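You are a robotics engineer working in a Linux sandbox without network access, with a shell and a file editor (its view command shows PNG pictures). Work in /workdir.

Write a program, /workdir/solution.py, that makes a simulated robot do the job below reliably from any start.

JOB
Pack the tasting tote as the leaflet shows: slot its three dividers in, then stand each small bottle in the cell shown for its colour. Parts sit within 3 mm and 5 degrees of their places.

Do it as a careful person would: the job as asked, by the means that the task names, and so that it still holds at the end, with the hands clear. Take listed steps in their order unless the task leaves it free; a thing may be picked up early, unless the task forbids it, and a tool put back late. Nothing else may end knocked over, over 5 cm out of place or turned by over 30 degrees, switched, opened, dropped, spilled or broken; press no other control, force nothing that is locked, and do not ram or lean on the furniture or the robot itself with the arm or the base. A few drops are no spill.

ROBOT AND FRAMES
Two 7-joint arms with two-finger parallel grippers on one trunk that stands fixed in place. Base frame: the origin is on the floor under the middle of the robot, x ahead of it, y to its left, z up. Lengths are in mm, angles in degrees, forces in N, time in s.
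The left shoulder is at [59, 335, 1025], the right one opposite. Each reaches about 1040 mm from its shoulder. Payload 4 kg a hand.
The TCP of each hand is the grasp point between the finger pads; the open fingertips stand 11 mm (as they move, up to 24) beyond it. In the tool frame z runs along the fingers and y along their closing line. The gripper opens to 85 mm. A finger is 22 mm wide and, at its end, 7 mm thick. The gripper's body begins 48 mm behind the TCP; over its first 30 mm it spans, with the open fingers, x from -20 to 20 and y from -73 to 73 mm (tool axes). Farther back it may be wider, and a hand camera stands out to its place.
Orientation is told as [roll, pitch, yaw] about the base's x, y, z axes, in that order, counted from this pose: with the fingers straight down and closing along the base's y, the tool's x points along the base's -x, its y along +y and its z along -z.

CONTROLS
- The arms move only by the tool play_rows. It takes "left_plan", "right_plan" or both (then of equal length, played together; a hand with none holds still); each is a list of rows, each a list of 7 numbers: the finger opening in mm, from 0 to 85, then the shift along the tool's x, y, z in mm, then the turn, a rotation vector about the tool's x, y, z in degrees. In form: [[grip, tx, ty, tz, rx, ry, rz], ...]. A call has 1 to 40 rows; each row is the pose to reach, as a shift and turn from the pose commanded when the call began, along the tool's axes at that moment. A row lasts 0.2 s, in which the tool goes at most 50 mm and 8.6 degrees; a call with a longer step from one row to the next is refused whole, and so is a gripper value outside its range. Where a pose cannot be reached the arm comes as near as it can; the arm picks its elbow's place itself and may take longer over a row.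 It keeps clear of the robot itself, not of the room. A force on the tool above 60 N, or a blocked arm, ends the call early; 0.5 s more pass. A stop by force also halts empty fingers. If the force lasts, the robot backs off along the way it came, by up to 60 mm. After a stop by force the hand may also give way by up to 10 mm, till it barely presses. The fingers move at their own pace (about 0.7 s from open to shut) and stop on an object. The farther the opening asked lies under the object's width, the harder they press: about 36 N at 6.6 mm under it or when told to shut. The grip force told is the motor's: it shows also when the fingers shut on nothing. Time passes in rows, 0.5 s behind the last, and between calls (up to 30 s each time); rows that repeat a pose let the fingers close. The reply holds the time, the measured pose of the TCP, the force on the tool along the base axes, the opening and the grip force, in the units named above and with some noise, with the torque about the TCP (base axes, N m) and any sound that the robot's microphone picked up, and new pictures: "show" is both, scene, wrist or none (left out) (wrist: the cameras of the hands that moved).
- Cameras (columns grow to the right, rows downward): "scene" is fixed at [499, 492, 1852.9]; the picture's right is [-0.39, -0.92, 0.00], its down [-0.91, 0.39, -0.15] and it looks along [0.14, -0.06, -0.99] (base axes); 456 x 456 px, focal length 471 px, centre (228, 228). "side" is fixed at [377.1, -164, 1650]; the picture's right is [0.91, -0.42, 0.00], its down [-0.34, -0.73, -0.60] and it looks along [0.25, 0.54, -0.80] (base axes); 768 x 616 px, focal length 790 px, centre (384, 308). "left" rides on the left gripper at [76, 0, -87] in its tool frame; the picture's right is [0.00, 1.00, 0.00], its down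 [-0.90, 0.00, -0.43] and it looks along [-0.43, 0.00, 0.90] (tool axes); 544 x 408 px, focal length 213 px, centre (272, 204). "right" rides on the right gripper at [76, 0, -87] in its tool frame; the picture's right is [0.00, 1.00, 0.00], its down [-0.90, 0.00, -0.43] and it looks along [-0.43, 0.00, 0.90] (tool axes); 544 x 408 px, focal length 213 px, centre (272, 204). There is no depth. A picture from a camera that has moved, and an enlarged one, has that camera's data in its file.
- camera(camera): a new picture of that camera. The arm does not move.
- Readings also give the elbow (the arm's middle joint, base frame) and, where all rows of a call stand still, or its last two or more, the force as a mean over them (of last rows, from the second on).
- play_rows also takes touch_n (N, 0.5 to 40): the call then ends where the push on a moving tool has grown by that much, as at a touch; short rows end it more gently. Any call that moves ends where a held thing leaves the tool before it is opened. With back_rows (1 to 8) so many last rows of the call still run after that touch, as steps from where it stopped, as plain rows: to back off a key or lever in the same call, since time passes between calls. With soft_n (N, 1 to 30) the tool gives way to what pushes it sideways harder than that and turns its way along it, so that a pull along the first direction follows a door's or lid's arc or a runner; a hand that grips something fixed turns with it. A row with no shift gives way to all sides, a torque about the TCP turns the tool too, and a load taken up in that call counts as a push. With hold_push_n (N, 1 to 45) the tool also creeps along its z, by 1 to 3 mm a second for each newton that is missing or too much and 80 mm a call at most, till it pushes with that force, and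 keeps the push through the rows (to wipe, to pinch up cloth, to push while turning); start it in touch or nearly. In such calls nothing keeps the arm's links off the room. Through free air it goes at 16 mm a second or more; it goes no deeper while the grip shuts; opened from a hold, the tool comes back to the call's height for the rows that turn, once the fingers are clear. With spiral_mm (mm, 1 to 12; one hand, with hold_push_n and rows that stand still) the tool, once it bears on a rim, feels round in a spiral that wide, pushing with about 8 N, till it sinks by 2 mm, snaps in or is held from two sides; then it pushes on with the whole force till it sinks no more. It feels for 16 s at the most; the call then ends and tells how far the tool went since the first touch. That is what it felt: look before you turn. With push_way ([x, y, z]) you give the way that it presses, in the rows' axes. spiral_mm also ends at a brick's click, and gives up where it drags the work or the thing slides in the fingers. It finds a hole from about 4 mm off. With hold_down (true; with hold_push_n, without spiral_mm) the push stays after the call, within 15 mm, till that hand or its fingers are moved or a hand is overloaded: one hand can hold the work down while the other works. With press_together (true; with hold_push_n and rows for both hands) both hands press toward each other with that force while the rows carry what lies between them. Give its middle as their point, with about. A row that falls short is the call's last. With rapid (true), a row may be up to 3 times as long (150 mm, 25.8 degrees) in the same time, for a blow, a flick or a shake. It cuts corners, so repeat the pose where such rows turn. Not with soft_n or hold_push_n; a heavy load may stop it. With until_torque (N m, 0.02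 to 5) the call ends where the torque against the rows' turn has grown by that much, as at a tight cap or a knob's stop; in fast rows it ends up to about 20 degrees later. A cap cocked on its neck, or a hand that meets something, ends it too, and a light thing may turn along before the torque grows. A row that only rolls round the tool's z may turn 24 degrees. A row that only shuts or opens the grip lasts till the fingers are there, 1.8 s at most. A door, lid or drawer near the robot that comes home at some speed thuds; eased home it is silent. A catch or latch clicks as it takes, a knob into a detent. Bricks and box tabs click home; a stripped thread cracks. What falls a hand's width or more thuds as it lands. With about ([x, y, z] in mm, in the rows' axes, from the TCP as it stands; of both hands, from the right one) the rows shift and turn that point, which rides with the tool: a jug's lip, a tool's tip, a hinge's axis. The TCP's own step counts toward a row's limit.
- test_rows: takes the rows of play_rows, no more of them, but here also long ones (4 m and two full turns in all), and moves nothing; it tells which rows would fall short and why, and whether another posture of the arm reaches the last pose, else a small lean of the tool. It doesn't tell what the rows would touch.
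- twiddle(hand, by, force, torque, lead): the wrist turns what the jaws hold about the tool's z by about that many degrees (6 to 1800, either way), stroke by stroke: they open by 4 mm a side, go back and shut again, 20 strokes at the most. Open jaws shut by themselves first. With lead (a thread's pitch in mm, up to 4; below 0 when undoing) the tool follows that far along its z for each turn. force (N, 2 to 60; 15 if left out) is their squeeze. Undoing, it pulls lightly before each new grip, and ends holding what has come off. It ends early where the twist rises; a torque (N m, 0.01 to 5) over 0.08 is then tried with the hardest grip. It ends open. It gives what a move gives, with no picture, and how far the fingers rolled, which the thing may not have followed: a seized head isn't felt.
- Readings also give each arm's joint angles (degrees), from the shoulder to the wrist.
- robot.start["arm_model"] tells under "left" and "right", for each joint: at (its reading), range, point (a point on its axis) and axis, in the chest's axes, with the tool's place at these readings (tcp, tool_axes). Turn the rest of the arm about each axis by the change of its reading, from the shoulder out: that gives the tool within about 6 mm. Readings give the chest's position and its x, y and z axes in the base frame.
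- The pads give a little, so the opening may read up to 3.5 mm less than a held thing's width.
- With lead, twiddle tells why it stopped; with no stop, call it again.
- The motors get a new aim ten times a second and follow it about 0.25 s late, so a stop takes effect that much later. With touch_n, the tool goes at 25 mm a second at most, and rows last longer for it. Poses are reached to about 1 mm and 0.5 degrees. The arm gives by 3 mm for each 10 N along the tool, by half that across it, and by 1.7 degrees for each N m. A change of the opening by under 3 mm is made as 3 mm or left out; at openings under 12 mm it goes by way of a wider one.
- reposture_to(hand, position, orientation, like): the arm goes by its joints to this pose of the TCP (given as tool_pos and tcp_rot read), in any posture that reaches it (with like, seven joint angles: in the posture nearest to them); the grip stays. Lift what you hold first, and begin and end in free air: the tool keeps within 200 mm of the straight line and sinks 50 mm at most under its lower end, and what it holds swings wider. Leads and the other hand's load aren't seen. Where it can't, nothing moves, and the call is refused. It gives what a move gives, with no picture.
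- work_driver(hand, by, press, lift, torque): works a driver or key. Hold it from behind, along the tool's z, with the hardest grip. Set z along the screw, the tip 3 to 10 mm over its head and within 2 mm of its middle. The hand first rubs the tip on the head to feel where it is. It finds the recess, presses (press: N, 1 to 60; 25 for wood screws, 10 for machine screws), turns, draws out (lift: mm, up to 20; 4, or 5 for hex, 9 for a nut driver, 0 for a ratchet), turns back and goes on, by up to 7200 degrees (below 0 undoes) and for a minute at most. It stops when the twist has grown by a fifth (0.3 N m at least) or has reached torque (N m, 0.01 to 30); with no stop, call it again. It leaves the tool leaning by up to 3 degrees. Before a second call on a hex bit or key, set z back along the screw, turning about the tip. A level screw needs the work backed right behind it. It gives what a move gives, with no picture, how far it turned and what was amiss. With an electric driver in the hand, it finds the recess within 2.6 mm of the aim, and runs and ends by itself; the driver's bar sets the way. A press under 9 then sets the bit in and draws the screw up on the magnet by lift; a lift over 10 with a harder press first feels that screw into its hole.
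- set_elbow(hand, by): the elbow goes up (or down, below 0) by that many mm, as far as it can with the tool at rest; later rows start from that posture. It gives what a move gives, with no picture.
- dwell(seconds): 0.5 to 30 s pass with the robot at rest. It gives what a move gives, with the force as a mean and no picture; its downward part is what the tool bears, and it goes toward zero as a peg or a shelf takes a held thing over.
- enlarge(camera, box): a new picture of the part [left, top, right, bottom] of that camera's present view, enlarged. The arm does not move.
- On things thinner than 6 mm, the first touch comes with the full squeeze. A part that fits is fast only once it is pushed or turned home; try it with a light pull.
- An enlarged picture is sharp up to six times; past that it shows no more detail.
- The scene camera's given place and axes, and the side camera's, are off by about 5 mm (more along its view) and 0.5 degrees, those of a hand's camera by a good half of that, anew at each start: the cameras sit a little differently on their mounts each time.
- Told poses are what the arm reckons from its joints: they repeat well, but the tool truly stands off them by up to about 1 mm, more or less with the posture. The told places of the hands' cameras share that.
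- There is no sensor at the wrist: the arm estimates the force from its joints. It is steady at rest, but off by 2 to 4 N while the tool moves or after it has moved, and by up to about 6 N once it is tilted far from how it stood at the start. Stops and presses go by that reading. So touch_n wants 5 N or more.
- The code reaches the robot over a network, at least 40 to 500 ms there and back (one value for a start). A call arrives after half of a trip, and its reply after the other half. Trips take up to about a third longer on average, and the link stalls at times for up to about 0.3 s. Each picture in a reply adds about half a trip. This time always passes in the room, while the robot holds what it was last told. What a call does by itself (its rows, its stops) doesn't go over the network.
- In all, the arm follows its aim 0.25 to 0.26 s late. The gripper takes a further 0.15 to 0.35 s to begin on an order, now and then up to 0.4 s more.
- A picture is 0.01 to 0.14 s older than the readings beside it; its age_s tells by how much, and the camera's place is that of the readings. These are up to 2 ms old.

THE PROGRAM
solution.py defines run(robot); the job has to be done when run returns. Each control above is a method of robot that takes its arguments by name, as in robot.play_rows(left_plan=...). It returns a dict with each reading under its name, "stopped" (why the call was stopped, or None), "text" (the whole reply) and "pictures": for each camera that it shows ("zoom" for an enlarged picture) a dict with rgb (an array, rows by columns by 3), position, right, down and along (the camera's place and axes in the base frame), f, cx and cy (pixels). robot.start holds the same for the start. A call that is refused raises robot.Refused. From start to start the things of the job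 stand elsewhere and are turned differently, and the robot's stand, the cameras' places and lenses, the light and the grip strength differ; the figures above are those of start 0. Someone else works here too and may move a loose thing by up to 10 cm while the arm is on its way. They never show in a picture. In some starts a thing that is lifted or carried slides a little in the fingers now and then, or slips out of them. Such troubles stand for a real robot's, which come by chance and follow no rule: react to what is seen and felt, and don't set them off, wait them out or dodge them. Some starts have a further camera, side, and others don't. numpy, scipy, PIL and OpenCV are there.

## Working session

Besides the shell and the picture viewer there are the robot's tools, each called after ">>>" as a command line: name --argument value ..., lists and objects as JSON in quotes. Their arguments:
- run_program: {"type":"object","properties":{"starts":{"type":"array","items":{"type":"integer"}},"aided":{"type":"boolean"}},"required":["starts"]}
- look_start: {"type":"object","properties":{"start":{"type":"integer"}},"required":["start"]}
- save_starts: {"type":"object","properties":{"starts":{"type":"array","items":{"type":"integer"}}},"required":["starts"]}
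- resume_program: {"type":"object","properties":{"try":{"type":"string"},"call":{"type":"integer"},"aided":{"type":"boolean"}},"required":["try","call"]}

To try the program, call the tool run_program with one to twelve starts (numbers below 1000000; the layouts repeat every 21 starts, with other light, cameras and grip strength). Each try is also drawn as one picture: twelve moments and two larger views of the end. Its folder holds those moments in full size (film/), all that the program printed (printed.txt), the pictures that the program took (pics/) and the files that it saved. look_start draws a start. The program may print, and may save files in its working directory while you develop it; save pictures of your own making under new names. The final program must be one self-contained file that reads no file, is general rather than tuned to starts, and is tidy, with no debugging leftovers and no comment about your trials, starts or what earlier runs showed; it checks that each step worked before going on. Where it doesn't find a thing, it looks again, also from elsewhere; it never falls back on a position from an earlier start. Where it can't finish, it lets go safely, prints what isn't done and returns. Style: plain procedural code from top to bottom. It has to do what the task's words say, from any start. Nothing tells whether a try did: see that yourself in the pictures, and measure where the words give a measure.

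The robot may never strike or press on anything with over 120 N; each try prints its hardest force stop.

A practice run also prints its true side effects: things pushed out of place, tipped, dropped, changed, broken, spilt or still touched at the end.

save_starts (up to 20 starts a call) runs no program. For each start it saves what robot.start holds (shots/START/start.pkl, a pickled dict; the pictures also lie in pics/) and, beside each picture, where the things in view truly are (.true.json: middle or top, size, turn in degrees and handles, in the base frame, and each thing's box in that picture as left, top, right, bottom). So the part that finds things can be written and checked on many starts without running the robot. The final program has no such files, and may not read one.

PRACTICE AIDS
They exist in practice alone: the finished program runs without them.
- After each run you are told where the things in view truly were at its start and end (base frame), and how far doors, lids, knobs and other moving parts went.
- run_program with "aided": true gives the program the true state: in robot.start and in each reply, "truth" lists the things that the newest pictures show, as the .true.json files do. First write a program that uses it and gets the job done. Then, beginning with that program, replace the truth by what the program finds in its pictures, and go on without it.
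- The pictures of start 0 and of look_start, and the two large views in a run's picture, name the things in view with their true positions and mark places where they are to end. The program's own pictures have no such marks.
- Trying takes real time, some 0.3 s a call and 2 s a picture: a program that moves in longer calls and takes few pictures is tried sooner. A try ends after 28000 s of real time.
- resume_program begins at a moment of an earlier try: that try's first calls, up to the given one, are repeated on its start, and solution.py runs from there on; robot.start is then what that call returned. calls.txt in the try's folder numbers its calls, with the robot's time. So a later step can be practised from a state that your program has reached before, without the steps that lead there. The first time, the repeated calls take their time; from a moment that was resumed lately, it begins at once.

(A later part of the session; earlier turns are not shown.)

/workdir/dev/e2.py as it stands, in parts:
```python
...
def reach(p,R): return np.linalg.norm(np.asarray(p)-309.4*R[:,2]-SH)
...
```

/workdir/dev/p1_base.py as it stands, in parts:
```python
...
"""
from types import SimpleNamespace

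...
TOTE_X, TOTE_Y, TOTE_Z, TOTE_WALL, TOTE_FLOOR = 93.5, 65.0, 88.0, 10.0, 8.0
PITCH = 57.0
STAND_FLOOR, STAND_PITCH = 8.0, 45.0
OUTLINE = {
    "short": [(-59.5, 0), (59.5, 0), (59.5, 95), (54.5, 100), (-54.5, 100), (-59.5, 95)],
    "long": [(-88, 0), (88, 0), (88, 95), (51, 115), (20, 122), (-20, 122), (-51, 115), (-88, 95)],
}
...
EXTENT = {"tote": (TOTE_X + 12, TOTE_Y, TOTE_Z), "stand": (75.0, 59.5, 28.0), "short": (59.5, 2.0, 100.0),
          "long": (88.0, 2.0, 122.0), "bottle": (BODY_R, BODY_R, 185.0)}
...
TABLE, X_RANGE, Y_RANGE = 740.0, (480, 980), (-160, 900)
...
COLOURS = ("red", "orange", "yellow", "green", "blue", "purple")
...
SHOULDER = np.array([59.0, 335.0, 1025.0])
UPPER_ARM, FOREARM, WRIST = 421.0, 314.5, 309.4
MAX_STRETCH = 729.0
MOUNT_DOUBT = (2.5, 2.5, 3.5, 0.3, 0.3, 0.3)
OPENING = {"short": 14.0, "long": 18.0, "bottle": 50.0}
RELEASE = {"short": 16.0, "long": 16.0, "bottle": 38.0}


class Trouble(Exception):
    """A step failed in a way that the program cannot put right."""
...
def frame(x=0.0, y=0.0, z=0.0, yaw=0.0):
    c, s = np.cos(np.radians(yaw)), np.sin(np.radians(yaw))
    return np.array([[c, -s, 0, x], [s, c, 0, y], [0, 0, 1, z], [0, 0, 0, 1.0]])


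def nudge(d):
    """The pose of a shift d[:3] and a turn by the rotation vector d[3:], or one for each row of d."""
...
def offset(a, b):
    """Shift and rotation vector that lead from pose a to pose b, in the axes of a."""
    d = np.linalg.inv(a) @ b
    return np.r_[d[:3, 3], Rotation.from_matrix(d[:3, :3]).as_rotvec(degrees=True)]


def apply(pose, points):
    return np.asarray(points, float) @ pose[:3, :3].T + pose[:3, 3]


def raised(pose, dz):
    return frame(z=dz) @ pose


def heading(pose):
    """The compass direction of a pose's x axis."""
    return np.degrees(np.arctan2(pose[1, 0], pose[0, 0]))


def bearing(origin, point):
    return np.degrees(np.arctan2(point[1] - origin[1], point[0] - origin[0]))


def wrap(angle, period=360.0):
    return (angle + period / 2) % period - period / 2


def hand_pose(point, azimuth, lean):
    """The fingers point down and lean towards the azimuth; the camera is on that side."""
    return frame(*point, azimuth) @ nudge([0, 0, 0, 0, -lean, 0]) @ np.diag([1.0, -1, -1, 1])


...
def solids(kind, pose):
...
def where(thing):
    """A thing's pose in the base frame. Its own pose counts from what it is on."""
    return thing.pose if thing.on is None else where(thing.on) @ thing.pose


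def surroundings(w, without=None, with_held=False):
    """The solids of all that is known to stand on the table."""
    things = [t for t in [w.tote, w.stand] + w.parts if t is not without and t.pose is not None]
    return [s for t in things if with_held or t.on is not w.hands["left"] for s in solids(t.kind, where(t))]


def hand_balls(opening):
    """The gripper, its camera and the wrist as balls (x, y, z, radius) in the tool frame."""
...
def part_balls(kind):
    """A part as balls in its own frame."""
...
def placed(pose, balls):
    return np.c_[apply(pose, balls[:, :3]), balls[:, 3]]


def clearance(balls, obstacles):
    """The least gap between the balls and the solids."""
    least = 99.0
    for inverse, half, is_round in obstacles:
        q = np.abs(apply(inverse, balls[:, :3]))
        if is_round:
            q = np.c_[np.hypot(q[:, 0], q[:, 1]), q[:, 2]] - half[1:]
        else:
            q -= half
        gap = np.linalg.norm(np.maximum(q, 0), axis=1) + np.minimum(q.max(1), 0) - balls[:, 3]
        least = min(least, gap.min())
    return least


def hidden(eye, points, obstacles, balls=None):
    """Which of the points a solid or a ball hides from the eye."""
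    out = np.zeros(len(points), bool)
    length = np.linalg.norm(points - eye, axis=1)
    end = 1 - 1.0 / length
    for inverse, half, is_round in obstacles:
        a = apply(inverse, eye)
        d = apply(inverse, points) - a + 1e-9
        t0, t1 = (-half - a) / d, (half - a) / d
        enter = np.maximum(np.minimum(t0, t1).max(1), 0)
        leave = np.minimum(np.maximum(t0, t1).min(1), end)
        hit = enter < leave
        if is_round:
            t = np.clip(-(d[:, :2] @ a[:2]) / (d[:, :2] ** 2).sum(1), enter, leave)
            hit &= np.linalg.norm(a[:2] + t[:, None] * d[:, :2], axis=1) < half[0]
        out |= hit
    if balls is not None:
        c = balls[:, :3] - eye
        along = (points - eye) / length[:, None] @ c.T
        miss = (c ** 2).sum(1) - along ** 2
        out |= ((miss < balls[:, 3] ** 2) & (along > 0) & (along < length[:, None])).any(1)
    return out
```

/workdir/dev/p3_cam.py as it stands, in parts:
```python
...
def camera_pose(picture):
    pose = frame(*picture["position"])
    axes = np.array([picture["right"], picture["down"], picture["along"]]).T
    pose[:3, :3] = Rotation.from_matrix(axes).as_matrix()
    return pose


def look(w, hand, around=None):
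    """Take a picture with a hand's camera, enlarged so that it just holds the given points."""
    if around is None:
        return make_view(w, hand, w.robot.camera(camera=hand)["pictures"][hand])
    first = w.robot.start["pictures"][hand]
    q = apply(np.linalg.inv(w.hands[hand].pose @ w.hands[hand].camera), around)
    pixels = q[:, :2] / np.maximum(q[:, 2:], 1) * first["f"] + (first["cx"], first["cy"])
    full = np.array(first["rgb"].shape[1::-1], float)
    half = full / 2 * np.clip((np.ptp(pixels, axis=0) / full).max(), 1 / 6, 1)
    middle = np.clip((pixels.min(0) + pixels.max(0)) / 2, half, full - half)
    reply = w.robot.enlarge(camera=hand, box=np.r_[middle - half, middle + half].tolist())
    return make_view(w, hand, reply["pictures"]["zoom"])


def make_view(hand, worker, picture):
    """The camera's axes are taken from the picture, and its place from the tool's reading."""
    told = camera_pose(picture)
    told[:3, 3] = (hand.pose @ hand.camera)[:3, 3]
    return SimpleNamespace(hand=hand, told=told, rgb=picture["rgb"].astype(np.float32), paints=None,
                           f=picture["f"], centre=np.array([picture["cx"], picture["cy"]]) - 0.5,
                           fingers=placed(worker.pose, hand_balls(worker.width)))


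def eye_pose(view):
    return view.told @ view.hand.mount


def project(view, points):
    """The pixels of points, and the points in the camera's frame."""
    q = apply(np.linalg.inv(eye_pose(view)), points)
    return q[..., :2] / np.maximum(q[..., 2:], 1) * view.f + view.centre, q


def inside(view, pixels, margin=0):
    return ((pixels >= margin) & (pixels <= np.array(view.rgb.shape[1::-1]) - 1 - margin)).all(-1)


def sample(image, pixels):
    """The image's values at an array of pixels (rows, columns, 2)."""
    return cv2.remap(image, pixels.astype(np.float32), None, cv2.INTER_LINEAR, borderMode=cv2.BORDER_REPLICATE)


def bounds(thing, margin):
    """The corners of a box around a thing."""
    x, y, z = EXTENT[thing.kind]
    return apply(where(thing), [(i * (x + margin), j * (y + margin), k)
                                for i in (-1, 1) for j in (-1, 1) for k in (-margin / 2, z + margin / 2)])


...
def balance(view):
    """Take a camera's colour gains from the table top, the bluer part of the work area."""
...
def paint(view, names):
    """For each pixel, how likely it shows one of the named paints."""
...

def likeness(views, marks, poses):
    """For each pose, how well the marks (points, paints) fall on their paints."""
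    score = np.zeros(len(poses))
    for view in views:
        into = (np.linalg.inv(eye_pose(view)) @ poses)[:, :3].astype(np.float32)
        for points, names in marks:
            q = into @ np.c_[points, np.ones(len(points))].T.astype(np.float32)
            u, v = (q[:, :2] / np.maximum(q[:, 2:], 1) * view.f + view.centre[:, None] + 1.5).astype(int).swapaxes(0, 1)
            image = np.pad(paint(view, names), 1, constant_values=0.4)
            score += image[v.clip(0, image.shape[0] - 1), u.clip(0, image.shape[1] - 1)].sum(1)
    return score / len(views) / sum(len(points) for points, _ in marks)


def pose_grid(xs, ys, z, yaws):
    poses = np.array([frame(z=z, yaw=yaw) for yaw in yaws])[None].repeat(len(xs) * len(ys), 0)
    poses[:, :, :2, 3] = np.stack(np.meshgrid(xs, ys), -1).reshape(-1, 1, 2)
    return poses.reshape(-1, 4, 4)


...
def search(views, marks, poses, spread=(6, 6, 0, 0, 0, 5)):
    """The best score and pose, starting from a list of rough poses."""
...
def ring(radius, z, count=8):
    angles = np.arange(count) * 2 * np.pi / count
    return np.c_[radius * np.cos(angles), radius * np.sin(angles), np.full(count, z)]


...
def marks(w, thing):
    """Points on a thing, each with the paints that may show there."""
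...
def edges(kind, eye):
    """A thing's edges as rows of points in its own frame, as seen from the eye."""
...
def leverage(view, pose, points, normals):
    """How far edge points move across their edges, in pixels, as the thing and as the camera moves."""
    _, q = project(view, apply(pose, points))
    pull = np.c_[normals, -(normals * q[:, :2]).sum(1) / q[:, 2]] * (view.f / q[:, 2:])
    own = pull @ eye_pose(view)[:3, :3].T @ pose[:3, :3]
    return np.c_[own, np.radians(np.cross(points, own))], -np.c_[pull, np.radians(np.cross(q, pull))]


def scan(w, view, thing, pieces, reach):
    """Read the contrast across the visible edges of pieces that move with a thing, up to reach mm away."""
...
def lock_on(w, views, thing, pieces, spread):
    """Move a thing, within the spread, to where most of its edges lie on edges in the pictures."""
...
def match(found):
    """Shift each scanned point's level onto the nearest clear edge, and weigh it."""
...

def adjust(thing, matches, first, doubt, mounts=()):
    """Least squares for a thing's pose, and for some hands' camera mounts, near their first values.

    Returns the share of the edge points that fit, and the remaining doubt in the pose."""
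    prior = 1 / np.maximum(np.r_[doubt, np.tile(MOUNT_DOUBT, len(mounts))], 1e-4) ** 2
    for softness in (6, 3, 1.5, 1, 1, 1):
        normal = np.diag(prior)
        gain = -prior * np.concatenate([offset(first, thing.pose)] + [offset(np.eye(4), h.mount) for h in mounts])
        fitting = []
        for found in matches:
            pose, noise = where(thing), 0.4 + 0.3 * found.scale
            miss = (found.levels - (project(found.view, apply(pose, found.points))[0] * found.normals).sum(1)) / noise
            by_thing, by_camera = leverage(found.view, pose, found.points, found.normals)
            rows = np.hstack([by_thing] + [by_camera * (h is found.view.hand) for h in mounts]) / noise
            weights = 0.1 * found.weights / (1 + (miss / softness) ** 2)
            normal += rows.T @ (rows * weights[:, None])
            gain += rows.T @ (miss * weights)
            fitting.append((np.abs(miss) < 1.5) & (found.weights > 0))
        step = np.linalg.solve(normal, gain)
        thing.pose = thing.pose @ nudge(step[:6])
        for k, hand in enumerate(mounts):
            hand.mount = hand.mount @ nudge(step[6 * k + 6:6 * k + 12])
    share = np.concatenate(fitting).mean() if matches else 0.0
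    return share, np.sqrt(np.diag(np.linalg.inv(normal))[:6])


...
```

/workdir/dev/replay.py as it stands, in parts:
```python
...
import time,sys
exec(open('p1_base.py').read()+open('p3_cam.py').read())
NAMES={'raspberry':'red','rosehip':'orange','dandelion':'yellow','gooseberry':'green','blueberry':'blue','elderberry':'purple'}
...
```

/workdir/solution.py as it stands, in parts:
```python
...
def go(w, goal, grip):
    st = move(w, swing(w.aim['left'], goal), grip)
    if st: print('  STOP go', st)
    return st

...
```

```bash
cd /workdir/dev; cp p1_base.py old_p1.py; cp p2_move.py old_p2.py; cp p3_cam.py old_p3.py; python - <<'E'
s=open('p1_base.py').read()
s=s.replace('''MAX_STRETCH = 729.0
''','''MAX_STRETCH, STEEPEST = 729.0, 80.0
''')
s=s.replace('''RELEASE = {"short": 16.0, "long": 16.0, "bottle": 38.0}
''','''RELEASE = {"short": 16.0, "long": 16.0, "bottle": 38.0}
SAFE_HEIGHT, HEADROOM = TABLE + 265, 25.0
''')
s=s.replace('''def hand_pose(point''','''def blend(a, b, t):
    """The pose part way from a to b. It never turns through the back."""
    tilt_a, tilt_b = (np.linalg.inv(frame(*p[:3, 3], heading(p))) @ p for p in (a, b))
    level = frame(*(a[:3, 3] + t * (b[:3, 3] - a[:3, 3])), heading(a) + t * (heading(b) - heading(a)))
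    return level @ tilt_a @ nudge(t * offset(tilt_a, tilt_b))


def hand_pose(point''')
s=s.replace('''t.on is not w.hands["left"] for''','''t.on is not w.grip for''')
a=s.index('def clearance'); b=s.index('def hidden')
s=s[:a]+'''def gaps(balls, solid):
    inverse, half, is_round = solid
    q = np.abs(apply(inverse, balls[:, :3]))
    q = np.c_[np.hypot(q[:, 0], q[:, 1]), q[:, 2]] - half[1:] if is_round else q - half
    return np.linalg.norm(np.maximum(q, 0), axis=1) + np.minimum(q.max(1), 0) - balls[:, 3]


def clearance(balls, obstacles):
    """The least gap between the balls and the solids."""
    return min(gaps(balls, solid).min() for solid in obstacles)


def rise_needed(balls, obstacles):
    """How far each ball has to rise to pass well over the table and the solids beneath it."""
    floor = np.full(len(balls), TABLE)
    for solid in obstacles:
        pose = np.linalg.inv(solid[0])
        beneath = gaps(balls * (1, 1, 0, 1) + (0, 0, pose[2, 3], 0), solid) < 13
        floor[beneath] = np.maximum(floor[beneath], pose[2, 3] + np.abs(pose[2, :3]) @ solid[1])
    return floor + HEADROOM - balls[:, 2] + balls[:, 3]


'''+s[b:]
open('p1_base.py','w').write(s)

s=open('p3_cam.py').read()
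a=s.index('def look('); b=s.index('def eye_pose')
s=s[:a]+'''def look(w, hand, around=None):
    """Take a picture with a hand's camera, enlarged so that it just holds the given points."""
    if around is None:
        return make_view(w, hand, w.robot.camera(camera=hand.name)["pictures"][hand.name])
    first = w.robot.start["pictures"][hand.name]
    q = apply(np.linalg.inv(hand.pose @ hand.camera), around)
    pixels = q[:, :2] / np.maximum(q[:, 2:], 1) * first["f"] + (first["cx"], first["cy"])
    full = np.array(first["rgb"].shape[1::-1], float)
    half = full / 2 * np.clip((np.ptp(pixels, axis=0) / full).max(), 1 / 6, 1)
    if half[0] > 0.45 * full[0]:
        return look(w, hand)
    middle = np.clip((pixels.min(0) + pixels.max(0)) / 2, half, full - half)
    reply = w.robot.enlarge(camera=hand.name, box=np.r_[middle - half, middle + half].tolist())
    return make_view(w, hand, reply["pictures"]["zoom"])


def make_view(w, hand, picture):
    """A picture ready for use. Its place is taken from the tool's, since the two move as one."""
    told = camera_pose(picture)
    told[:3, 3] = (hand.pose @ hand.camera)[:3, 3]
    view = SimpleNamespace(hand=hand, told=told, rgb=picture["rgb"].astype(np.float32), paints=None,
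                           f=picture["f"], centre=np.array([picture["cx"], picture["cy"]]) - 0.5,
                           fingers=placed(w.left.pose, hand_balls(w.left.width)),
                           free=np.ones(picture["rgb"].shape[:2], np.float32))
    pixels, q = project(view, view.fingers[:, :3])
    for (u, v), depth, radius in zip(pixels, q[:, 2], view.fingers[:, 3]):
        if depth > 1.5 * radius:
            cv2.circle(view.free, (int(u), int(v)), int(1.15 * radius * view.f / depth), 0, -1)
    return view


'''+s[b:]
a=s.index('def likeness('); b=s.index('def pose_grid')
s=s[:a]+'''def likeness(views, marks, poses):
    """For each pose, how well the marks (points, paints) fall on their paints. Unseen, it is 0.4."""
    weight = np.full(len(poses), 0.2 * sum(len(points) for points, _ in marks))
    score = 0.4 * weight
    for view in views:
        into = (np.linalg.inv(eye_pose(view)) @ poses)[:, :3].astype(np.float32)
        free = np.pad(view.free, 1)
        for points, names in marks:
            q = into @ np.c_[points, np.ones(len(points))].T.astype(np.float32)
            pixels = q[:, :2] / np.maximum(q[:, 2:], 1) * view.f + view.centre[:, None] + 1.5
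            u, v = (pixels[:, k].clip(0, free.shape[1 - k] - 1).astype(int) for k in (0, 1))
            score += (np.pad(paint(view, names), 1) * free)[v, u].sum(1)
            weight += free[v, u].sum(1)
    return score / weight


'''+s[b:]
a=s.index('def adjust(')
s=s[:a]+'''def adjust(thing, matches, doubt, hands=(), looseness=1.0):
    """Least squares for a thing's pose, and for some hands' camera mounts, near their present values.

    Returns the share of the edge points that fit."""
    prior = 1 / np.maximum(np.r_[doubt, looseness * np.tile(MOUNT_DOUBT, len(hands))], 1e-4) ** 2
    moved, fitting = np.zeros(len(prior)), [[False]]
    for softness in (6, 3, 1.5, 1, 1):
        normal, gain, fitting = np.diag(prior), -prior * moved, [[False]]
        for found in matches:
            pose, noise = where(thing), 0.4 + 0.3 * found.scale
            pixels, _ = project(found.view, apply(pose, found.points))
            miss = (found.levels - (pixels * found.normals).sum(1)) / noise
            by_thing, by_camera = leverage(found.view, pose, found.points, found.normals)
            rows = np.hstack([by_thing] + [by_camera * (hand is found.view.hand) for hand in hands]) / noise
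            weights = 0.1 * found.weights / (1 + (miss / softness) ** 2)
            normal += rows.T @ (rows * weights[:, None])
            gain += rows.T @ (miss * weights)
            fitting.append((np.abs(miss) < 1.5) & (found.weights > 0))
        step = np.linalg.solve(normal, gain)
        moved += step
        thing.pose = thing.pose @ nudge(step[:6])
        for hand, change in zip(hands, step[6:].reshape(-1, 6)):
            hand.mount = hand.mount @ nudge(change)
    return np.concatenate(fitting).mean()


def edge_matches(w, views, thing, pieces):
    return [match(found) for found in (scan(w, view, thing, pieces, 2) for view in views) if found]


def measure(w, views, thing, spread, pieces=None):
    """Fit a thing to its edges. The spread tells how far it may be off, along and about its axes.

    Returns the share of its edges that are found."""
    pieces = pieces or [thing]
    lock_on(w, views, thing, pieces, spread)
    for _ in range(3):
        share = adjust(thing, edge_matches(w, views, thing, pieces), np.array(spread) / 2)
    return share
'''
open('p3_cam.py','w').write(s)
E
cat > p2_move.py <<'E'
# ---------------------------------------------------------------- moving

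def note(w, reply):
    """Keep the newest readings."""
    for hand in (w.left, w.right):
        if hand.name + "_tool_pos" in reply:
            turn = Rotation.from_euler("xyz", reply[hand.name + "_tcp_rot"], degrees=True)
            hand.pose = frame(*reply[hand.name + "_tool_pos"])
            hand.pose[:3, :3] = turn.as_matrix() @ np.diag([-1.0, 1, -1])
            hand.width = reply[hand.name + "_grip_width"]


def move(w, path, grip, speed=40.0, hand=None, **options):
    """Go through the poses on straight lines, at speed mm a row. Returns why the arm stopped short, or None."""
    hand = hand or w.left
    steps, last = [], hand.aim
    for goal in path:
        d = offset(last, goal)
        count = int(np.ceil(max(np.linalg.norm(d[:3]) / speed, np.linalg.norm(d[3:]) / 8, 0.5)))
        steps += [last @ nudge(d * (k + 1) / count) for k in range(count)]
        last = goal
    while steps:
        rows = []
        while steps and len(rows) < 38 and (not rows or np.linalg.norm(rows[-1][4:]) < 150):
            last = steps.pop(0)
            rows.append([float(grip), *offset(hand.aim, last).tolist()])
        reply = w.robot.play_rows(**{hand.name + "_plan": rows + rows[-1:] * 2}, **options)
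        note(w, reply)
        lag = offset(last, hand.pose)
        if reply["stopped"] or np.linalg.norm(lag[:3]) > 6 or np.linalg.norm(lag[3:]) > 2.5:
            hand.aim = hand.pose
            return reply["stopped"] or "the pose is out of reach"
        hand.aim = last @ nudge(lag * 0.4)
    return None


def must_move(w, path, grip, speed=40.0, hand=None):
    stopped = move(w, path, grip, speed, hand)
    if stopped:
        raise Trouble(f"the arm was stopped on its way: {stopped}")


def set_grip(w, grip):
    """Open or shut the left fingers where they are. Returns the opening."""
    note(w, w.robot.play_rows(left_plan=[[float(grip), 0, 0, 0, 0, 0, 0]] * 3))
    return w.left.width


def rise(w, grip):
    """Lift the empty left hand above everything."""
    heights = np.linspace(0, SAFE_HEIGHT - w.left.aim[2, 3], 5)
    if heights[-1] > 5:
        must_move(w, [within_reach(raised(w.left.aim, h)) for h in heights[1:]], grip)


def travel(w, goal):
    """Take the empty left hand, open, to a pose above everything."""
    rise(w, w.left.width)
    start, goal = w.left.aim, within_reach(goal)
    d = offset(start, goal)
    count = int(max(np.linalg.norm(d[:3]) / 70, np.linalg.norm(d[3:]) / 15, abs(heading(goal) - heading(start)) / 15))
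    must_move(w, [within_reach(blend(start, goal, t)) for t in np.linspace(0, 1, count + 2)[1:]], 85)


def unwind(w, hand, point, azimuth, lean):
    """From the start posture, rise and turn the last joint back to the middle of its range."""
    joints = w.robot.start["arm_model"][hand.name]
    start = hand.pose
    shoulder = SHOULDER * (1, 1 if hand is w.left else -1, 1)
    wound = bearing(shoulder, start[:3, 3]) + joints["at"][6] * np.sign(joints["axis"][6][2])
    wound += wrap(heading(start) - wound)
    path = [raised(start, max(0, SAFE_HEIGHT + 75 - start[2, 3]))]
    top = path[0][:3, 3]
    for t in np.arange(1, 7) / 6:
        path.append(hand_pose(top + t * (point - top), wound + t * (azimuth - wound), lean * max(0, 2 * t - 1)))
    must_move(w, path, 85, hand=hand)


# ---------------------------------------------------------------- planning

def wrist_offset(pose):
    return pose[:3, 3] - WRIST * pose[:3, 2] - SHOULDER


def within_reach(pose):
    """The pose, shifted level so that the arm is neither stretched out nor has its upper arm upright."""
    d = wrist_offset(pose)
    level = np.hypot(d[0], d[1])
    elbow = UPPER_ARM * np.array([np.cos(np.radians(STEEPEST)), np.sin(np.radians(STEEPEST))])
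    nearest = elbow[0] + np.sqrt(max(0, FOREARM ** 2 - (d[2] - elbow[1]) ** 2))
    farthest = np.sqrt(MAX_STRETCH ** 2 - d[2] ** 2)
    return frame(*(d[:2] * (np.clip(level, nearest, farthest) / level - 1))) @ pose


def strain(pose):
    """A cost for postures near the arm's limits, with the elbow up."""
    d = wrist_offset(pose)
    length = min(np.linalg.norm(d), UPPER_ARM + FOREARM - 1)
    inner = np.arccos(np.clip((FOREARM ** 2 + length ** 2 - UPPER_ARM ** 2) / (2 * FOREARM * length), -1, 1))
    slope = np.arcsin(np.clip(d[2] / length, -1, 1)) - inner
    forearm = np.r_[d[:2] / np.hypot(d[0], d[1]) * np.cos(slope), np.sin(slope)]
    bend = np.degrees(np.arccos(np.clip(forearm @ pose[:3, 2], -1, 1)))
    twist = abs(wrap(heading(pose) - bearing((0, 0), d)))
    return (max(0, length - 700) * 0.15 + max(0, 330 - length) * 0.3 + max(0, 25 - bend)
            + max(0, bend - 105) * 3 + max(0, twist - 100) + twist * 0.03)


def column(pose, straight):
    """Poses from one straight upwards and then on to a safe height, or None where out of reach."""
    heights = np.r_[0, 20, np.linspace(straight, max(straight + HEADROOM, SAFE_HEIGHT - pose[2, 3]), 4)]
    poses = [within_reach(raised(pose, h)) for h in heights]
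    return poses if all(np.allclose(p[:2, 3], pose[:2, 3]) for p in poses[:3]) else None


def column_cost(poses, opening, obstacles):
    """How poor a column is for the open hand."""
    if poses is None:
        return np.inf
    hand = hand_balls(opening)
    gap = clearance(np.vstack([placed(p, hand) for p in poses]), obstacles)
    drawn = np.linalg.norm(poses[-1][:2, 3] - poses[0][:2, 3])
    if gap < 1.5:
        return np.inf
    return (max(0, 10 - gap) ** 2 * 0.5 + drawn * 0.3
            + max(strain(poses[0]), strain(poses[-1])) + 0.5 * strain(poses[2]))


def grasps(kind):
    """The tool's possible poses in a part's frame, each with a cost."""
    if kind == "bottle":
        return [(hand_pose((-2, 0, 185 - depth), 0, lean), 0.5 * abs(lean - 25) + 10 - depth)
                for lean in range(10, 61, 5) for depth in (10, 4)]
    top = np.array(OUTLINE[kind][2:])[::-1]
    return [(hand_pose((x, 0, np.interp(x, *top.T) - depth), 0, lean),
             0.4 * abs(lean - 5) + 0.6 * abs(x) + 2 * (6 - depth))
            for lean in range(0, 51, 5) for x in (0, -15, 15) for depth in (6, 0)]


def turned_ways(kind, pose):
    """The poses that leave a part looking the same, and that the hand can take."""
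    if kind == "bottle":
        return [frame(*pose[:3, 3], bearing(SHOULDER, pose[:3, 3]) + a) for a in range(-90, 91, 15)]
    ways = [pose, pose @ frame(yaw=180)]
    return [p for p in ways if abs(wrap(heading(p) - bearing(SHOULDER, p[:3, 3]))) < 115]


def nearest_way(kind, pose, like):
    """Of the poses that leave a part looking the same, the one turned most like the given pose."""
    turn = heading(like) - heading(pose)
    return pose @ frame(yaw=turn if kind == "bottle" else turn - wrap(turn, 180))


def entry_height(kind):
    """How far above its seat a part hangs just clear of what it goes into."""
    return {"short": TOTE_Z - TOTE_FLOOR, "long": EXTENT["short"][2], "bottle": EXTENT["long"][2]}[kind] + 8


def best_column(kind, pose, grasp, opening, straight, obstacles):
    """The cheapest column over a place, as (cost, poses)."""
    columns = [column(way @ grasp, straight) for way in turned_ways(kind, pose)]
    costs = [column_cost(poses, opening, obstacles) for poses in columns]
    return min(costs), columns[int(np.argmin(costs))]


def plan_part(w, part):
    """Choose one grasp that serves both for taking the part and for setting it in. None if none does."""
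    obstacles = surroundings(w, without=part)
    best, least = None, np.inf
    for grasp, cost in sorted(grasps(part.kind), key=lambda g: g[1]):
        if cost >= least:
            break
        put_cost, put = best_column(part.kind, w.tote.pose @ part.seat, grasp, RELEASE[part.kind],
                                    entry_height(part.kind), obstacles)
        if cost + put_cost < least:
            take_cost, take = best_column(part.kind, where(part), grasp, OPENING[part.kind], 40, obstacles)
            if cost + put_cost + take_cost < least:
                best, least = SimpleNamespace(grasp=grasp, take=take, put=put), cost + put_cost + take_cost
    return best


def route(start, goal, radius, obstacles, count):
    """Points of a smooth, short way over the table that passes over other things as little as it can."""
    t = np.linspace(0, 1, count)[:, None]
    sizes = np.linspace(0, 0.5 * np.linalg.norm(goal - start), 400)[:, None, None]
    first, second = np.random.default_rng(0).normal(size=(2, 400, 1, 2)) * sizes
    ways = start + t * (goal - start) + 3 * t * (1 - t) * ((1 - t) * first + t * second)
    balls = np.insert(ways, [2, 2], [TABLE + HEADROOM + radius, radius + 3], axis=2)
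    toll = 1 + (rise_needed(balls.reshape(-1, 4), obstacles).reshape(-1, count) / 60) ** 2
    toll += 10 * ((ways[..., 0] < X_RANGE[0] + 40) | (ways[..., 0] > max(start[0], goal[0]) + 40))
    lengths = np.linalg.norm(np.gradient(ways, axis=1), axis=2)
    return ways[np.argmin((toll * lengths).sum(1))]


def carry_path(w, part, start, goal):
    """Tool poses that carry the held part low over the bare table, and higher where things stand."""
    obstacles = surroundings(w, without=part)
    balls = np.vstack([hand_balls(w.left.width), placed(w.grip.pose @ part.pose, part_balls(part.kind))])
    count = 3 + int(np.linalg.norm(goal[:2, 3] - start[:2, 3]) / 20 + abs(heading(goal) - heading(start)) / 20)
    points = route(start[:2, 3], goal[:2, 3], EXTENT[part.kind][0], obstacles, count)
    poses = [blend(start, goal, t) for t in np.linspace(-0.25, 1.1, count).clip(0, 1)]
    along = np.r_[0, np.cumsum(np.linalg.norm(np.diff(points, axis=0), axis=1))]
    heights = np.r_[start[2, 3], np.full(count - 2, TABLE), goal[2, 3]]
    for _ in range(3):
        heights = (heights - 1.5 * np.abs(along - along[:, None])).max(1)
        for pose, point, height in zip(poses, points, heights):
            pose[:3, 3] = *point, height
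        path = [within_reach(pose) for pose in poses]
        needs = rise_needed(np.vstack([placed(pose, balls) for pose in path]), obstacles)
        heights = heights + needs.reshape(count, -1).max(1).clip(0)
    return path


E
cat > p4_job.py <<'E'


# ---------------------------------------------------------------- looking round

def find(w, views, thing):
    """Search for a thing that stands on the table, near its last place if it has one. Returns (score, pose)."""
    step = 7 if thing.kind == "bottle" else 12
    xs, ys = np.arange(*X_RANGE, step), np.arange(*Y_RANGE, step)
    yaws = {"bottle": [0], "tote": range(0, 180, 12), "stand": range(0, 360, 15)}[thing.kind]
    if thing.pose is not None:
        xs, ys = xs[abs(xs - thing.pose[0, 3]) < 130], ys[abs(ys - thing.pose[1, 3]) < 130]
        yaws = [0] if thing.kind == "bottle" else heading(thing.pose) + np.arange(-36, 37, 12)
    spread = (4, 4, 0, 0, 0, 0) if thing.kind == "bottle" else (6, 6, 0, 0, 0, 5)
    return search(views, marks(w, thing), pose_grid(xs, ys, TABLE, yaws), spread)


def visible(w, view, thing):
    """The share of a thing's marks that the view shows."""
    points = apply(where(thing), np.vstack([points for points, _ in marks(w, thing)]))
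    others = [t for t in [w.tote, w.stand] + w.parts if t is not thing and t.on is not thing and t.pose is not None]
    obstacles = [solid for t in others for solid in solids(t.kind, where(t))]
    unseen = hidden(eye_pose(view)[:3, 3], points, obstacles, view.fingers)
    return (inside(view, project(view, points)[0]) & ~unseen).mean()


def follow(w, views, things):
    """Find again those things in view that no longer stand where they stood."""
    for thing in things:
        if thing.on is None and thing.pose is not None and max(visible(w, view, thing) for view in views) > 0.55:
            present = likeness(views, marks(w, thing), thing.pose[None])[0]
            score, pose = find(w, views, thing)
            if score > max(0.6, present + 0.13):
                print(f"the {thing.name} has moved")
                thing.pose = pose


def read_leaflet(view):
    """The two rows of colours in the leaflet's plan, back row first, or None if they are not all in view."""
    dark = (paint(view, ["dark"]) > 0.5).astype(np.uint8)
    contours, tree = cv2.findContours(dark, cv2.RETR_CCOMP, cv2.CHAIN_APPROX_NONE)
    discs = {colour: [] for colour in COLOURS}
    for k, contour in enumerate(contours):
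        (u, v), radius = cv2.minEnclosingCircle(contour)
        if tree[0, k, 3] >= 0 and radius > 3 and cv2.contourArea(contour) > 1.5 * radius ** 2:
            spot = ring(radius / 3, 0)[None, :, :2] + (u, v)
            shares = [sample(paint(view, [colour]), spot).mean() for colour in COLOURS]
            if max(shares) > 0.5:
                discs[COLOURS[np.argmax(shares)]].append((u, v, COLOURS[np.argmax(shares)]))
    grid = np.array([(1, across, down) for down in range(2) for across in range(3)])
    for chosen in product(*discs.values()):
        chosen = sorted(chosen, key=lambda disc: disc[0])
        pairs = [sorted(chosen[k:k + 2], key=lambda disc: disc[1]) for k in (0, 2, 4)]
        rows = list(zip(*pairs))
        pixels = np.array([disc[:2] for row in rows for disc in row])
        fit = np.linalg.lstsq(grid, pixels, rcond=None)[0]
        if np.abs(grid @ fit - pixels).max() < 0.15 * np.linalg.det(fit[1:]) / np.linalg.norm(fit[1]):
            return [[disc[2] for disc in row] for row in rows]
    return None


def label_side(w, views):
    """-1 or 1: the long wall of the tote, along its y, that bears the label. 0 if neither wall is seen."""
    vote = 0.0
    for view, side in product(views, (-1, 1)):
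        points = apply(w.tote.pose, [(x, side * (TOTE_Y + 1), z) for x in range(-40, 41, 10) for z in (40, 44, 48)])
        eye, (pixels, _) = eye_pose(view)[:3, 3], project(view, points)
        seen = inside(view, pixels) & ~hidden(eye, points, surroundings(w), view.fingers)
        if seen.any():
            height = np.linalg.norm(pixels[2] - pixels[0])
            vote += side * height * seen.mean() * (0.35 - sample(paint(view, ["wood"]), pixels[None, seen]).mean())
    return int(np.sign(vote)) if abs(vote) > 0.3 else 0


def calibrate(w):
    """Learn how both cameras sit on their hands, from the tote seen from several sides. Returns the views."""
    radial = bearing(SHOULDER, w.tote.pose[:3, 3])
    views, matches = [], []
    for turn in (70, 0, -70):
        travel(w, frame(*w.tote.pose[:2, 3], 0, radial + turn) @ hand_pose((-170, 0, SAFE_HEIGHT), 0, 35))
        views.append(look(w, w.left, bounds(w.tote, 30)))
        rough = w.tote.pose
        if measure(w, views[-1:], w.tote, (12, 12, 7, 0, 0, 3)) < 0.6:
            w.tote.pose = rough
            return None
        matches += edge_matches(w, views[-1:], w.tote, [w.tote])
        w.tote.pose = frame(*w.tote.pose[:2, 3], TABLE, heading(w.tote.pose))
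    w.left.mount, before = np.eye(4), w.left.mount
    if adjust(w.tote, matches, (8, 8, 0.5, 0, 0, 4), [w.left]) < 0.7:
        w.left.mount = before
        return None
    views.append(look(w, w.right, bounds(w.tote, 30)))
    known = w.tote.pose
    share = measure(w, views[-1:], w.tote, (9, 9, 7, 0, 0, 1))
    matches = edge_matches(w, views[-1:], w.tote, [w.tote])
    w.tote.pose = known
    return views if share > 0.5 and adjust(w.tote, matches, np.zeros(6), [w.right]) > 0.6 else None


def survey(w):
    """Find all things, read the leaflet, and give each part its seat."""
    unwind(w, w.right, np.array([540.0, -350, 1300]), 70, 75)
    balance(look(w, w.right))
    unwind(w, w.left, np.array([560.0, 600, 1150]), 0, 20)
    views = [look(w, w.left)]
    missing = [w.tote, w.stand] + [part for part in w.parts if part.kind == "bottle"]
    for k, (x, y, lean) in enumerate([(560, 330, 22), (560, 60, 25), (650, 150, 35), (520, 400, 10), (600, 680, 30)]):
        travel(w, hand_pose((x, y, 1150), 0, lean))
        views.append(look(w, w.left))
        if k == 0:
            balance(views[-1])
            continue
        for thing in missing:
            score, pose = find(w, views, thing)
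            thing.pose = pose if score > 0.58 else None
        missing = [thing for thing in missing if thing.pose is None]
        if not missing:
            break
    else:
        raise Trouble("not found: " + ", ".join(thing.name for thing in missing))

    for y in (180, 330, 50, 480):
        travel(w, hand_pose((660, y, 1110), 0, 42))
        rows = read_leaflet(look(w, w.left, [(x, y + side, z) for x, z in ((880, 750), (1100, 900))
                                             for side in (-200, 200)]))
        if rows:
            break
    else:
        raise Trouble("the plan on the leaflet cannot be read")

    for _ in range(3):
        views = calibrate(w)
        side = label_side(w, views) if views else 0
        if side:
            break
        follow(w, [look(w, w.left), look(w, w.right)], [w.tote])
    else:
        raise Trouble("the tote and its label cannot be made out")
    if side > 0:
        w.tote.pose = w.tote.pose @ frame(yaw=180)

    def farthest_first(seats):
        return sorted(seats, key=lambda seat: -np.linalg.norm((w.tote.pose @ seat[0])[:2, 3] - SHOULDER[:2]))

    shorts = farthest_first([(frame(s * PITCH / 2, 0, TOTE_FLOOR, 90), None) for s in (-1, 1)])
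    for part, (seat, _) in zip(w.parts, shorts + [(frame(z=TOTE_FLOOR), None)]):
        part.seat = seat
    bottles = {part.colour: part for part in w.parts[3:]}
    del w.parts[3:]
    for r, row in enumerate(rows):
        cells = [(frame((c - 1) * PITCH, (0.5 - r) * PITCH, TOTE_FLOOR), colour) for c, colour in enumerate(row)]
        for seat, colour in farthest_first(cells):
            bottles[colour].seat = seat
            w.parts.append(bottles[colour])


# ---------------------------------------------------------------- handling the parts

def measure_standing(w, views, part):
    """Measure a part that waits to be taken, and first what it stands in. Returns whether it is there."""
    base = part.on or part
    before = base.pose, part.pose
    if part.on is None:
        share = measure(w, views, part, (10, 10, 0, 0, 0, 0))
    else:
        pieces = [base] + [p for p in w.parts if p.on is base and base is w.stand]
        share = measure(w, views, base, (8, 8, 0, 0, 0, 3), pieces)
        spread = (3, 3, 0, 0, 0, 0) if part.kind == "bottle" else (part.play, 0.5, 0, 2.5, 0, 0)
        share = min(share, measure(w, views, part, spread))
    trace("standing", part, share)
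    if share < 0.45:
        base.pose, part.pose = before
    return share >= 0.45


def hold(w, part, pose):
    """Note that the left fingers now hold a part that has this pose."""
    middle = np.linalg.inv(pose) @ w.left.pose[:, 3]
    w.grip.kind, w.grip.pose = part.kind, np.linalg.inv(w.left.pose) @ pose @ frame(*middle[:3])
    part.on, part.pose = w.grip, frame(-middle[0], 0, -middle[2])


def holding(w, part):
    low, high = (20, 30) if part.kind == "bottle" else (1.5, 7)
    return low < w.left.width < high


def take(w, part):
    """Go to a part, look at it closely and grip it. Returns the plan, or None if it is not in the fingers."""
    for _ in range(4):
        plan = plan_part(w, part)
        if plan is None:
            pull_tote(w)
            continue
        travel(w, plan.take[-1])
        planned = where(part)
        views = [look(w, w.left)]
        follow(w, views, [w.tote, w.stand] + w.parts)
        if np.linalg.norm(where(part)[:3, 3] - planned[:3, 3]) < 12:
            break
    else:
        raise Trouble(f"there is no way to take the {part.name} and set it in")
    opening = OPENING[part.kind]
    if not measure_standing(w, views, part):
        return None
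    plan = plan_part(w, part) or plan
    way = plan.take[0] @ np.linalg.inv(plan.grasp)
    must_move(w, plan.take[:1:-1], max(opening, 36))
    views = [look(w, w.left, bounds(part.on or part, 20))]
    if not measure_standing(w, views, part):
        return None
    way = nearest_way(part.kind, where(part), way)
    if part.kind != "bottle":
        top = apply(way, plan.grasp[:3, 3])
        way = frame(*top, heading(way)) @ frame(*-plan.grasp[:3, 3])
    goal = way @ plan.grasp
    must_move(w, [raised(goal, 40)], opening)
    if move(w, [goal], opening, 5, touch_n=9) and w.left.pose[2, 3] > goal[2, 3] + 4:
        trace("descent blocked", part)
        return None
    set_grip(w, 0)
    if not holding(w, part):
        trace("no grip", part)
        set_grip(w, opening)
        return None
    hold(w, part, way)
    return plan


def hover_pose(w, part, seat):
    """The tool's pose with the part above its seat, a divider turned so that the right camera sees its face."""
    in_hand = w.grip.pose @ part.pose
    obstacles = surroundings(w, without=part)
    balls = np.vstack([hand_balls(w.left.width), placed(in_hand, part_balls(part.kind))])
    sight = bearing(w.right.pose[:3, 3], seat[:3, 3])
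    best, least = None, np.inf
    for turns in ([0],) if part.kind == "bottle" else ((0, 15, 30, 45), (-15, -30, -45)):
        for turn in turns:
            above = raised(seat, entry_height(part.kind) - 8 + HEADROOM) @ frame(yaw=turn) @ np.linalg.inv(in_hand)
            pose = within_reach(above)
            if turn and clearance(placed(pose, balls), obstacles) < 12:
                break
            cost = (max(0, 45 - abs(wrap(heading(pose) - sight, 180))) + strain(pose) + 0.1 * abs(turn)
                    + 0.3 * np.linalg.norm(pose[:3, 3] - above[:3, 3]))
            if cost < least:
                best, least = pose, cost
    return best


def measure_tote(w, part):
    """Look at the tote and a part in or over it with both cameras, and measure the tote. Returns the views."""
    around = np.vstack([bounds(w.tote, 14), bounds(part, 8)])
    views = [look(w, w.left, around), look(w, w.right, around)]
    before = w.tote.pose
    share = measure(w, views, w.tote, (6, 6, 0, 0, 0, 3))
    trace("tote", part, share)
    if share < 0.65:
        w.tote.pose = before
        follow(w, [look(w, w.left), look(w, w.right, bounds(w.tote, 130))], [w.tote])
        around = np.vstack([bounds(w.tote, 25), bounds(part, 8)])
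        views = [look(w, w.left, around), look(w, w.right, around)]
        if measure(w, views, w.tote, (16, 16, 0, 0, 0, 7)) < 0.55:
            raise Trouble("the tote cannot be made out")
    adjust(w.tote, edge_matches(w, views, w.tote, [w.tote]), (1, 1, 0, 0, 0, 0.5), [w.right], 0.2)
    return views


def put(w, part, plan):
    """Carry the held part to its seat, lower it in and let go. Returns False if it is lost on the way."""
    way = plan.put[0] @ np.linalg.inv(plan.grasp)
    if move(w, [raised(w.left.aim, 30)], 0, 10) or not holding(w, part):
        return False
    for attempt in range(6):
        seat = nearest_way(part.kind, w.tote.pose @ part.seat, way)
        if move(w, carry_path(w, part, w.left.aim, hover_pose(w, part, seat)), 0, 35) or not holding(w, part):
            return False
        views = measure_tote(w, part)
        planned, seat = seat, nearest_way(part.kind, w.tote.pose @ part.seat, way)
        if np.linalg.norm(seat[:3, 3] - planned[:3, 3]) > 10:
            continue
        before = w.grip.pose
        share = measure(w, views, w.grip, (3, 0.7, 11, 0.4, 3, 0), [part])
        trace("held", part, share, offset(before, w.grip.pose))
        if share < 0.45:
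            w.grip.pose = before
        goal = seat @ np.linalg.inv(w.grip.pose @ part.pose)
        entry = entry_height(part.kind)
        above = within_reach(raised(goal, max(entry, w.left.aim[2, 3] - goal[2, 3])))
        if move(w, [above, raised(goal, entry)], 0, 15) or not holding(w, part):
            return False
        stopped = move(w, [raised(goal, -3)], 0, 5, touch_n=8)
        if not holding(w, part):
            return False
        gap = w.left.pose[2, 3] - goal[2, 3]
        trace("inserted", part, gap, stopped)
        if gap < 16:
            set_grip(w, RELEASE[part.kind])
            part.on, part.pose = w.tote, part.seat
            must_move(w, [within_reach(raised(w.left.aim, 45))], RELEASE[part.kind], 20)
            return True
        if move(w, [raised(w.left.aim, entry - gap)], 0, 10) or not holding(w, part):
            return False
    raise Trouble(f"the {part.name} does not go in")


def seated(w, part):
    """Look whether a part stands in its seat."""
    travel(w, raised(w.left.aim, max(0, SAFE_HEIGHT + 20 - w.left.aim[2, 3])))
    views = measure_tote(w, part)
    share = measure(w, views, part, (3, 3, 12, 0, 0, 0) if part.kind == "bottle" else (1, 1, 12, 1, 0, 0))
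    error = offset(part.seat, part.pose)
    trace("seated", part, share, error)
    part.pose = part.seat
    return share > 0.4 and abs(error[2]) < 4


def pull_tote(w):
    raise Trouble("out of reach")


def find_again(w, part):
    note(w, w.robot.dwell(seconds=2))
    raise Trouble("lost")


def pack(w, part):
    for _ in range(5):
        plan = take(w, part)
        if plan and put(w, part, plan):
            seated(w, part)
            return
        find_again(w, part)
    raise Trouble(f"the {part.name} does not stay in the fingers")


def let_go(w):
    """Set down what the left hand holds, and lift the hand clear."""
    if any(part.on is w.grip and holding(w, part) for part in w.parts):
        move(w, [raised(w.left.aim, TABLE + 80 - w.left.aim[2, 3])], 0, 5, touch_n=7)
        set_grip(w, w.left.width + 14)
    rise(w, w.left.width)


def new_thing(name, kind, on=None, pose=None, colour=None):
    return SimpleNamespace(name=name, kind=kind, on=on, pose=pose, colour=colour, seat=None, play=1.0)


def run(robot):
    w = SimpleNamespace(robot=robot, tote=new_thing("tote", "tote"), stand=new_thing("divider stand", "stand"))
    w.left, w.right = (SimpleNamespace(name=name, on=None, mount=np.eye(4)) for name in ("left", "right"))
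    note(w, robot.start)
    for hand in (w.left, w.right):
        hand.aim = hand.pose
        hand.camera = np.linalg.inv(hand.pose) @ camera_pose(robot.start["pictures"][hand.name])
    w.grip = new_thing("grip", None, on=w.left)
    w.parts = [new_thing(kind + " divider", kind, w.stand, frame(0, slot * STAND_PITCH, STAND_FLOOR) @ nudge([0, 0, 0, -2, 0, 0]))
               for slot, kind in ((-1, "short"), (0, "short"), (1, "long"))]
    w.parts += [new_thing(colour + " bottle", "bottle", colour=colour) for colour in COLOURS]
    done = 0
    try:
        survey(w)
        for part in w.parts:
            pack(w, part)
            done += 1
        print("The tote is packed.")
    except (Trouble, robot.Refused) as trouble:
        print(f"Stopped, because {trouble}. Not packed: {', '.join(part.name for part in w.parts[done:])}.")
    let_go(w)
E
cat > recorder.py <<'E'


import inspect as _inspect, pickle as _pickle, traceback as _tb
_TRACE = []
_REC = []
def _snap(w):
    out = {}
    for k, t in enumerate([w.tote, w.stand] + w.parts):
        out[(t.name, k if t.kind == 'short' else 0)] = (None if t.pose is None else where(t), getattr(t.on, 'name', None), t.seat)
    return dict(things=out, mounts=(w.left.mount, w.right.mount), gains=(getattr(w.left, 'gain', None), getattr(w.right, 'gain', None)))
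def trace(label, part, *values):
    w = _inspect.stack(0)[1].frame.f_locals.get('w')
    _TRACE.append(dict(call=len(_REC[0].log) - 1, label=label, part=getattr(part, 'name', None), values=values, world=_snap(w) if w else None))
class _Recorder:
    def __init__(self, robot):
        self._r = robot; self.Refused = robot.Refused; self.start = robot.start; self.log = []; self.last = robot.start
        self._add('start', {}, robot.start, '')
    def _add(self, name, kw, reply, tag):
        r = dict(reply)
        if 'pictures' in r:
            r['pictures'] = {k: {**p, 'rgb': cv2.imencode('.png', np.ascontiguousarray(p['rgb']))[1]} for k, p in r['pictures'].items()}
        self.log.append(dict(name=name, kw=kw, r=r, tag=tag))
    def save(self):
        _pickle.dump(self.log, open('rec.pkl', 'wb')); _pickle.dump(_TRACE, open('trace.pkl', 'wb'))
    def __getattr__(self, name):
        f = getattr(self._r, name)
        def call(**kw):
            tag = '<'.join(fr.function for fr in _inspect.stack(0)[1:6])
            reply = f(**kw); self.last = reply
            self._add(name, kw, reply, tag)
            return reply
        return call
_run = run
def run(robot):
    rec = _Recorder(robot); _REC.append(rec)
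    try:
        _run(rec)
    except Exception:
        print(_tb.format_exc()[-700:])
    finally:
        rec.save()
E
sed -i 's/^from types import SimpleNamespace/from itertools import product\nfrom types import SimpleNamespace/' p1_base.py
cat > build.sh <<'E'
cd /workdir/dev
(cat p1_base.py; echo; cat p2_move.py p3_cam.py p4_job.py; [ -f p5_extra.py ] && [ "$1" = x ] && cat p5_extra.py; cat recorder.py) > ../solution.py
python -m pyflakes ../solution.py 2>/dev/null; python -c "import ast;ast.parse(open('/workdir/solution.py').read())"; wc -l ../solution.py
E
sh build.sh
```

```text
1189 ../solution.py
```

>>> run_program --starts '[3,6]'

```text
start 3: the program ran to its end; ended at 397 s after 195 calls; force stops 0; side effects: none; picture: runs/011_start3/film.png
truly, at the start (base frame, mm): tasting tote middle [750.0, 389.0, 784.0], turned 121.0 degrees; short divider middle [668.0, 629.0, 798.0], turned 18.0 degrees; short divider middle [682.0, 586.0, 798.0], turned 18.0 degrees; long divider middle [653.0, 672.0, 809.0], turned 18.0 degrees; small elderberry bottle middle [582.0, -93.0, 832.0], turned 77.0 degrees; small gooseberry bottle middle [748.0, 127.0, 832.0], turned 122.0 degrees; small raspberry bottle middle [571.0, 67.0, 832.0], turned 10.0 degrees; small dandelion bottle middle [570.0, 295.0, 832.0], turned 94.0 degrees; small blueberry bottle middle [539.0, 487.0, 832.0], turned 101.0 degrees; small rosehip bottle middle [732.0, -72.0, 832.0], turned -163.0 degrees
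truly, at the end (base frame, mm): tasting tote middle [750.0, 388.0, 784.0], turned 121.0 degrees; short divider middle [735.0, 412.0, 798.0], turned 31.0 degrees; short divider middle [764.0, 364.0, 798.0], turned 31.0 degrees; long divider middle [749.0, 388.0, 809.0], turned -59.0 degrees; small elderberry bottle middle [754.0, 325.0, 840.0], turned 115.0 degrees; small gooseberry bottle middle [725.0, 372.0, 840.0], turned 142.0 degrees; small raspberry bottle middle [696.0, 422.0, 840.0], turned 45.0 degrees; small dandelion bottle middle [803.0, 354.0, 840.0], turned 148.0 degrees; small blueberry bottle middle [774.0, 402.0, 840.0], turned 119.0 degrees; small rosehip bottle middle [744.0, 449.0, 840.0], turned -124.0 degrees; divider stand middle [667.0, 631.0, 754.0], turned -71.0 degrees; leaflet middle [1018.0, 445.0, 873.0], turned -86.0 degrees
the blue bottle has moved
the purple bottle has moved
the purple bottle has moved
the orange bottle has moved
the orange bottle has moved
the blue bottle has moved
The tote is packed.

start 6: the program ran to its end; ended at 372 s after 189 calls; force stops 0; side effects: none; picture: runs/011_start6/film.png
truly, at the start (base frame, mm): tasting tote middle [708.0, 373.0, 784.0], turned -103.0 degrees; short divider middle [671.0, 634.0, 798.0], turned 0.0 degrees; short divider middle [671.0, 589.0, 798.0], turned 0.0 degrees; long divider middle [670.0, 679.0, 809.0], turned 0.0 degrees; small elderberry bottle middle [555.0, 410.0, 832.0], turned -78.0 degrees; small gooseberry bottle middle [735.0, 168.0, 832.0], turned 111.0 degrees; small raspberry bottle middle [530.0, -2.0, 832.0], turned -98.0 degrees; small dandelion bottle middle [702.0, -62.0, 832.0], turned 159.0 degrees; small blueberry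 bottle middle [630.0, 154.0, 832.0], turned 133.0 degrees; small rosehip bottle middle [790.0, 32.0, 832.0], turned 0.0 degrees
truly, at the end (base frame, mm): tasting tote middle [709.0, 372.0, 784.0], turned -103.0 degrees; short divider middle [702.0, 343.0, 798.0], turned -13.0 degrees; short divider middle [715.0, 399.0, 798.0], turned -13.0 degrees; long divider middle [709.0, 371.0, 809.0], turned 77.0 degrees; small elderberry bottle middle [749.0, 421.0, 840.0], turned -110.0 degrees; small gooseberry bottle middle [737.0, 366.0, 840.0], turned 128.0 degrees; small raspberry bottle middle [724.0, 309.0, 840.0], turned -65.0 degrees; small dandelion bottle middle [693.0, 433.0, 840.0], turned -160.0 degrees; small blueberry bottle middle [681.0, 379.0, 840.0], turned 154.0 degrees; small rosehip bottle middle [668.0, 323.0, 840.0], turned 22.0 degrees; leaflet middle [984.0, 307.0, 873.0], turned -91.0 degrees; divider stand middle [671.0, 636.0, 754.0], turned -90.0 degrees
The tote is packed.
```

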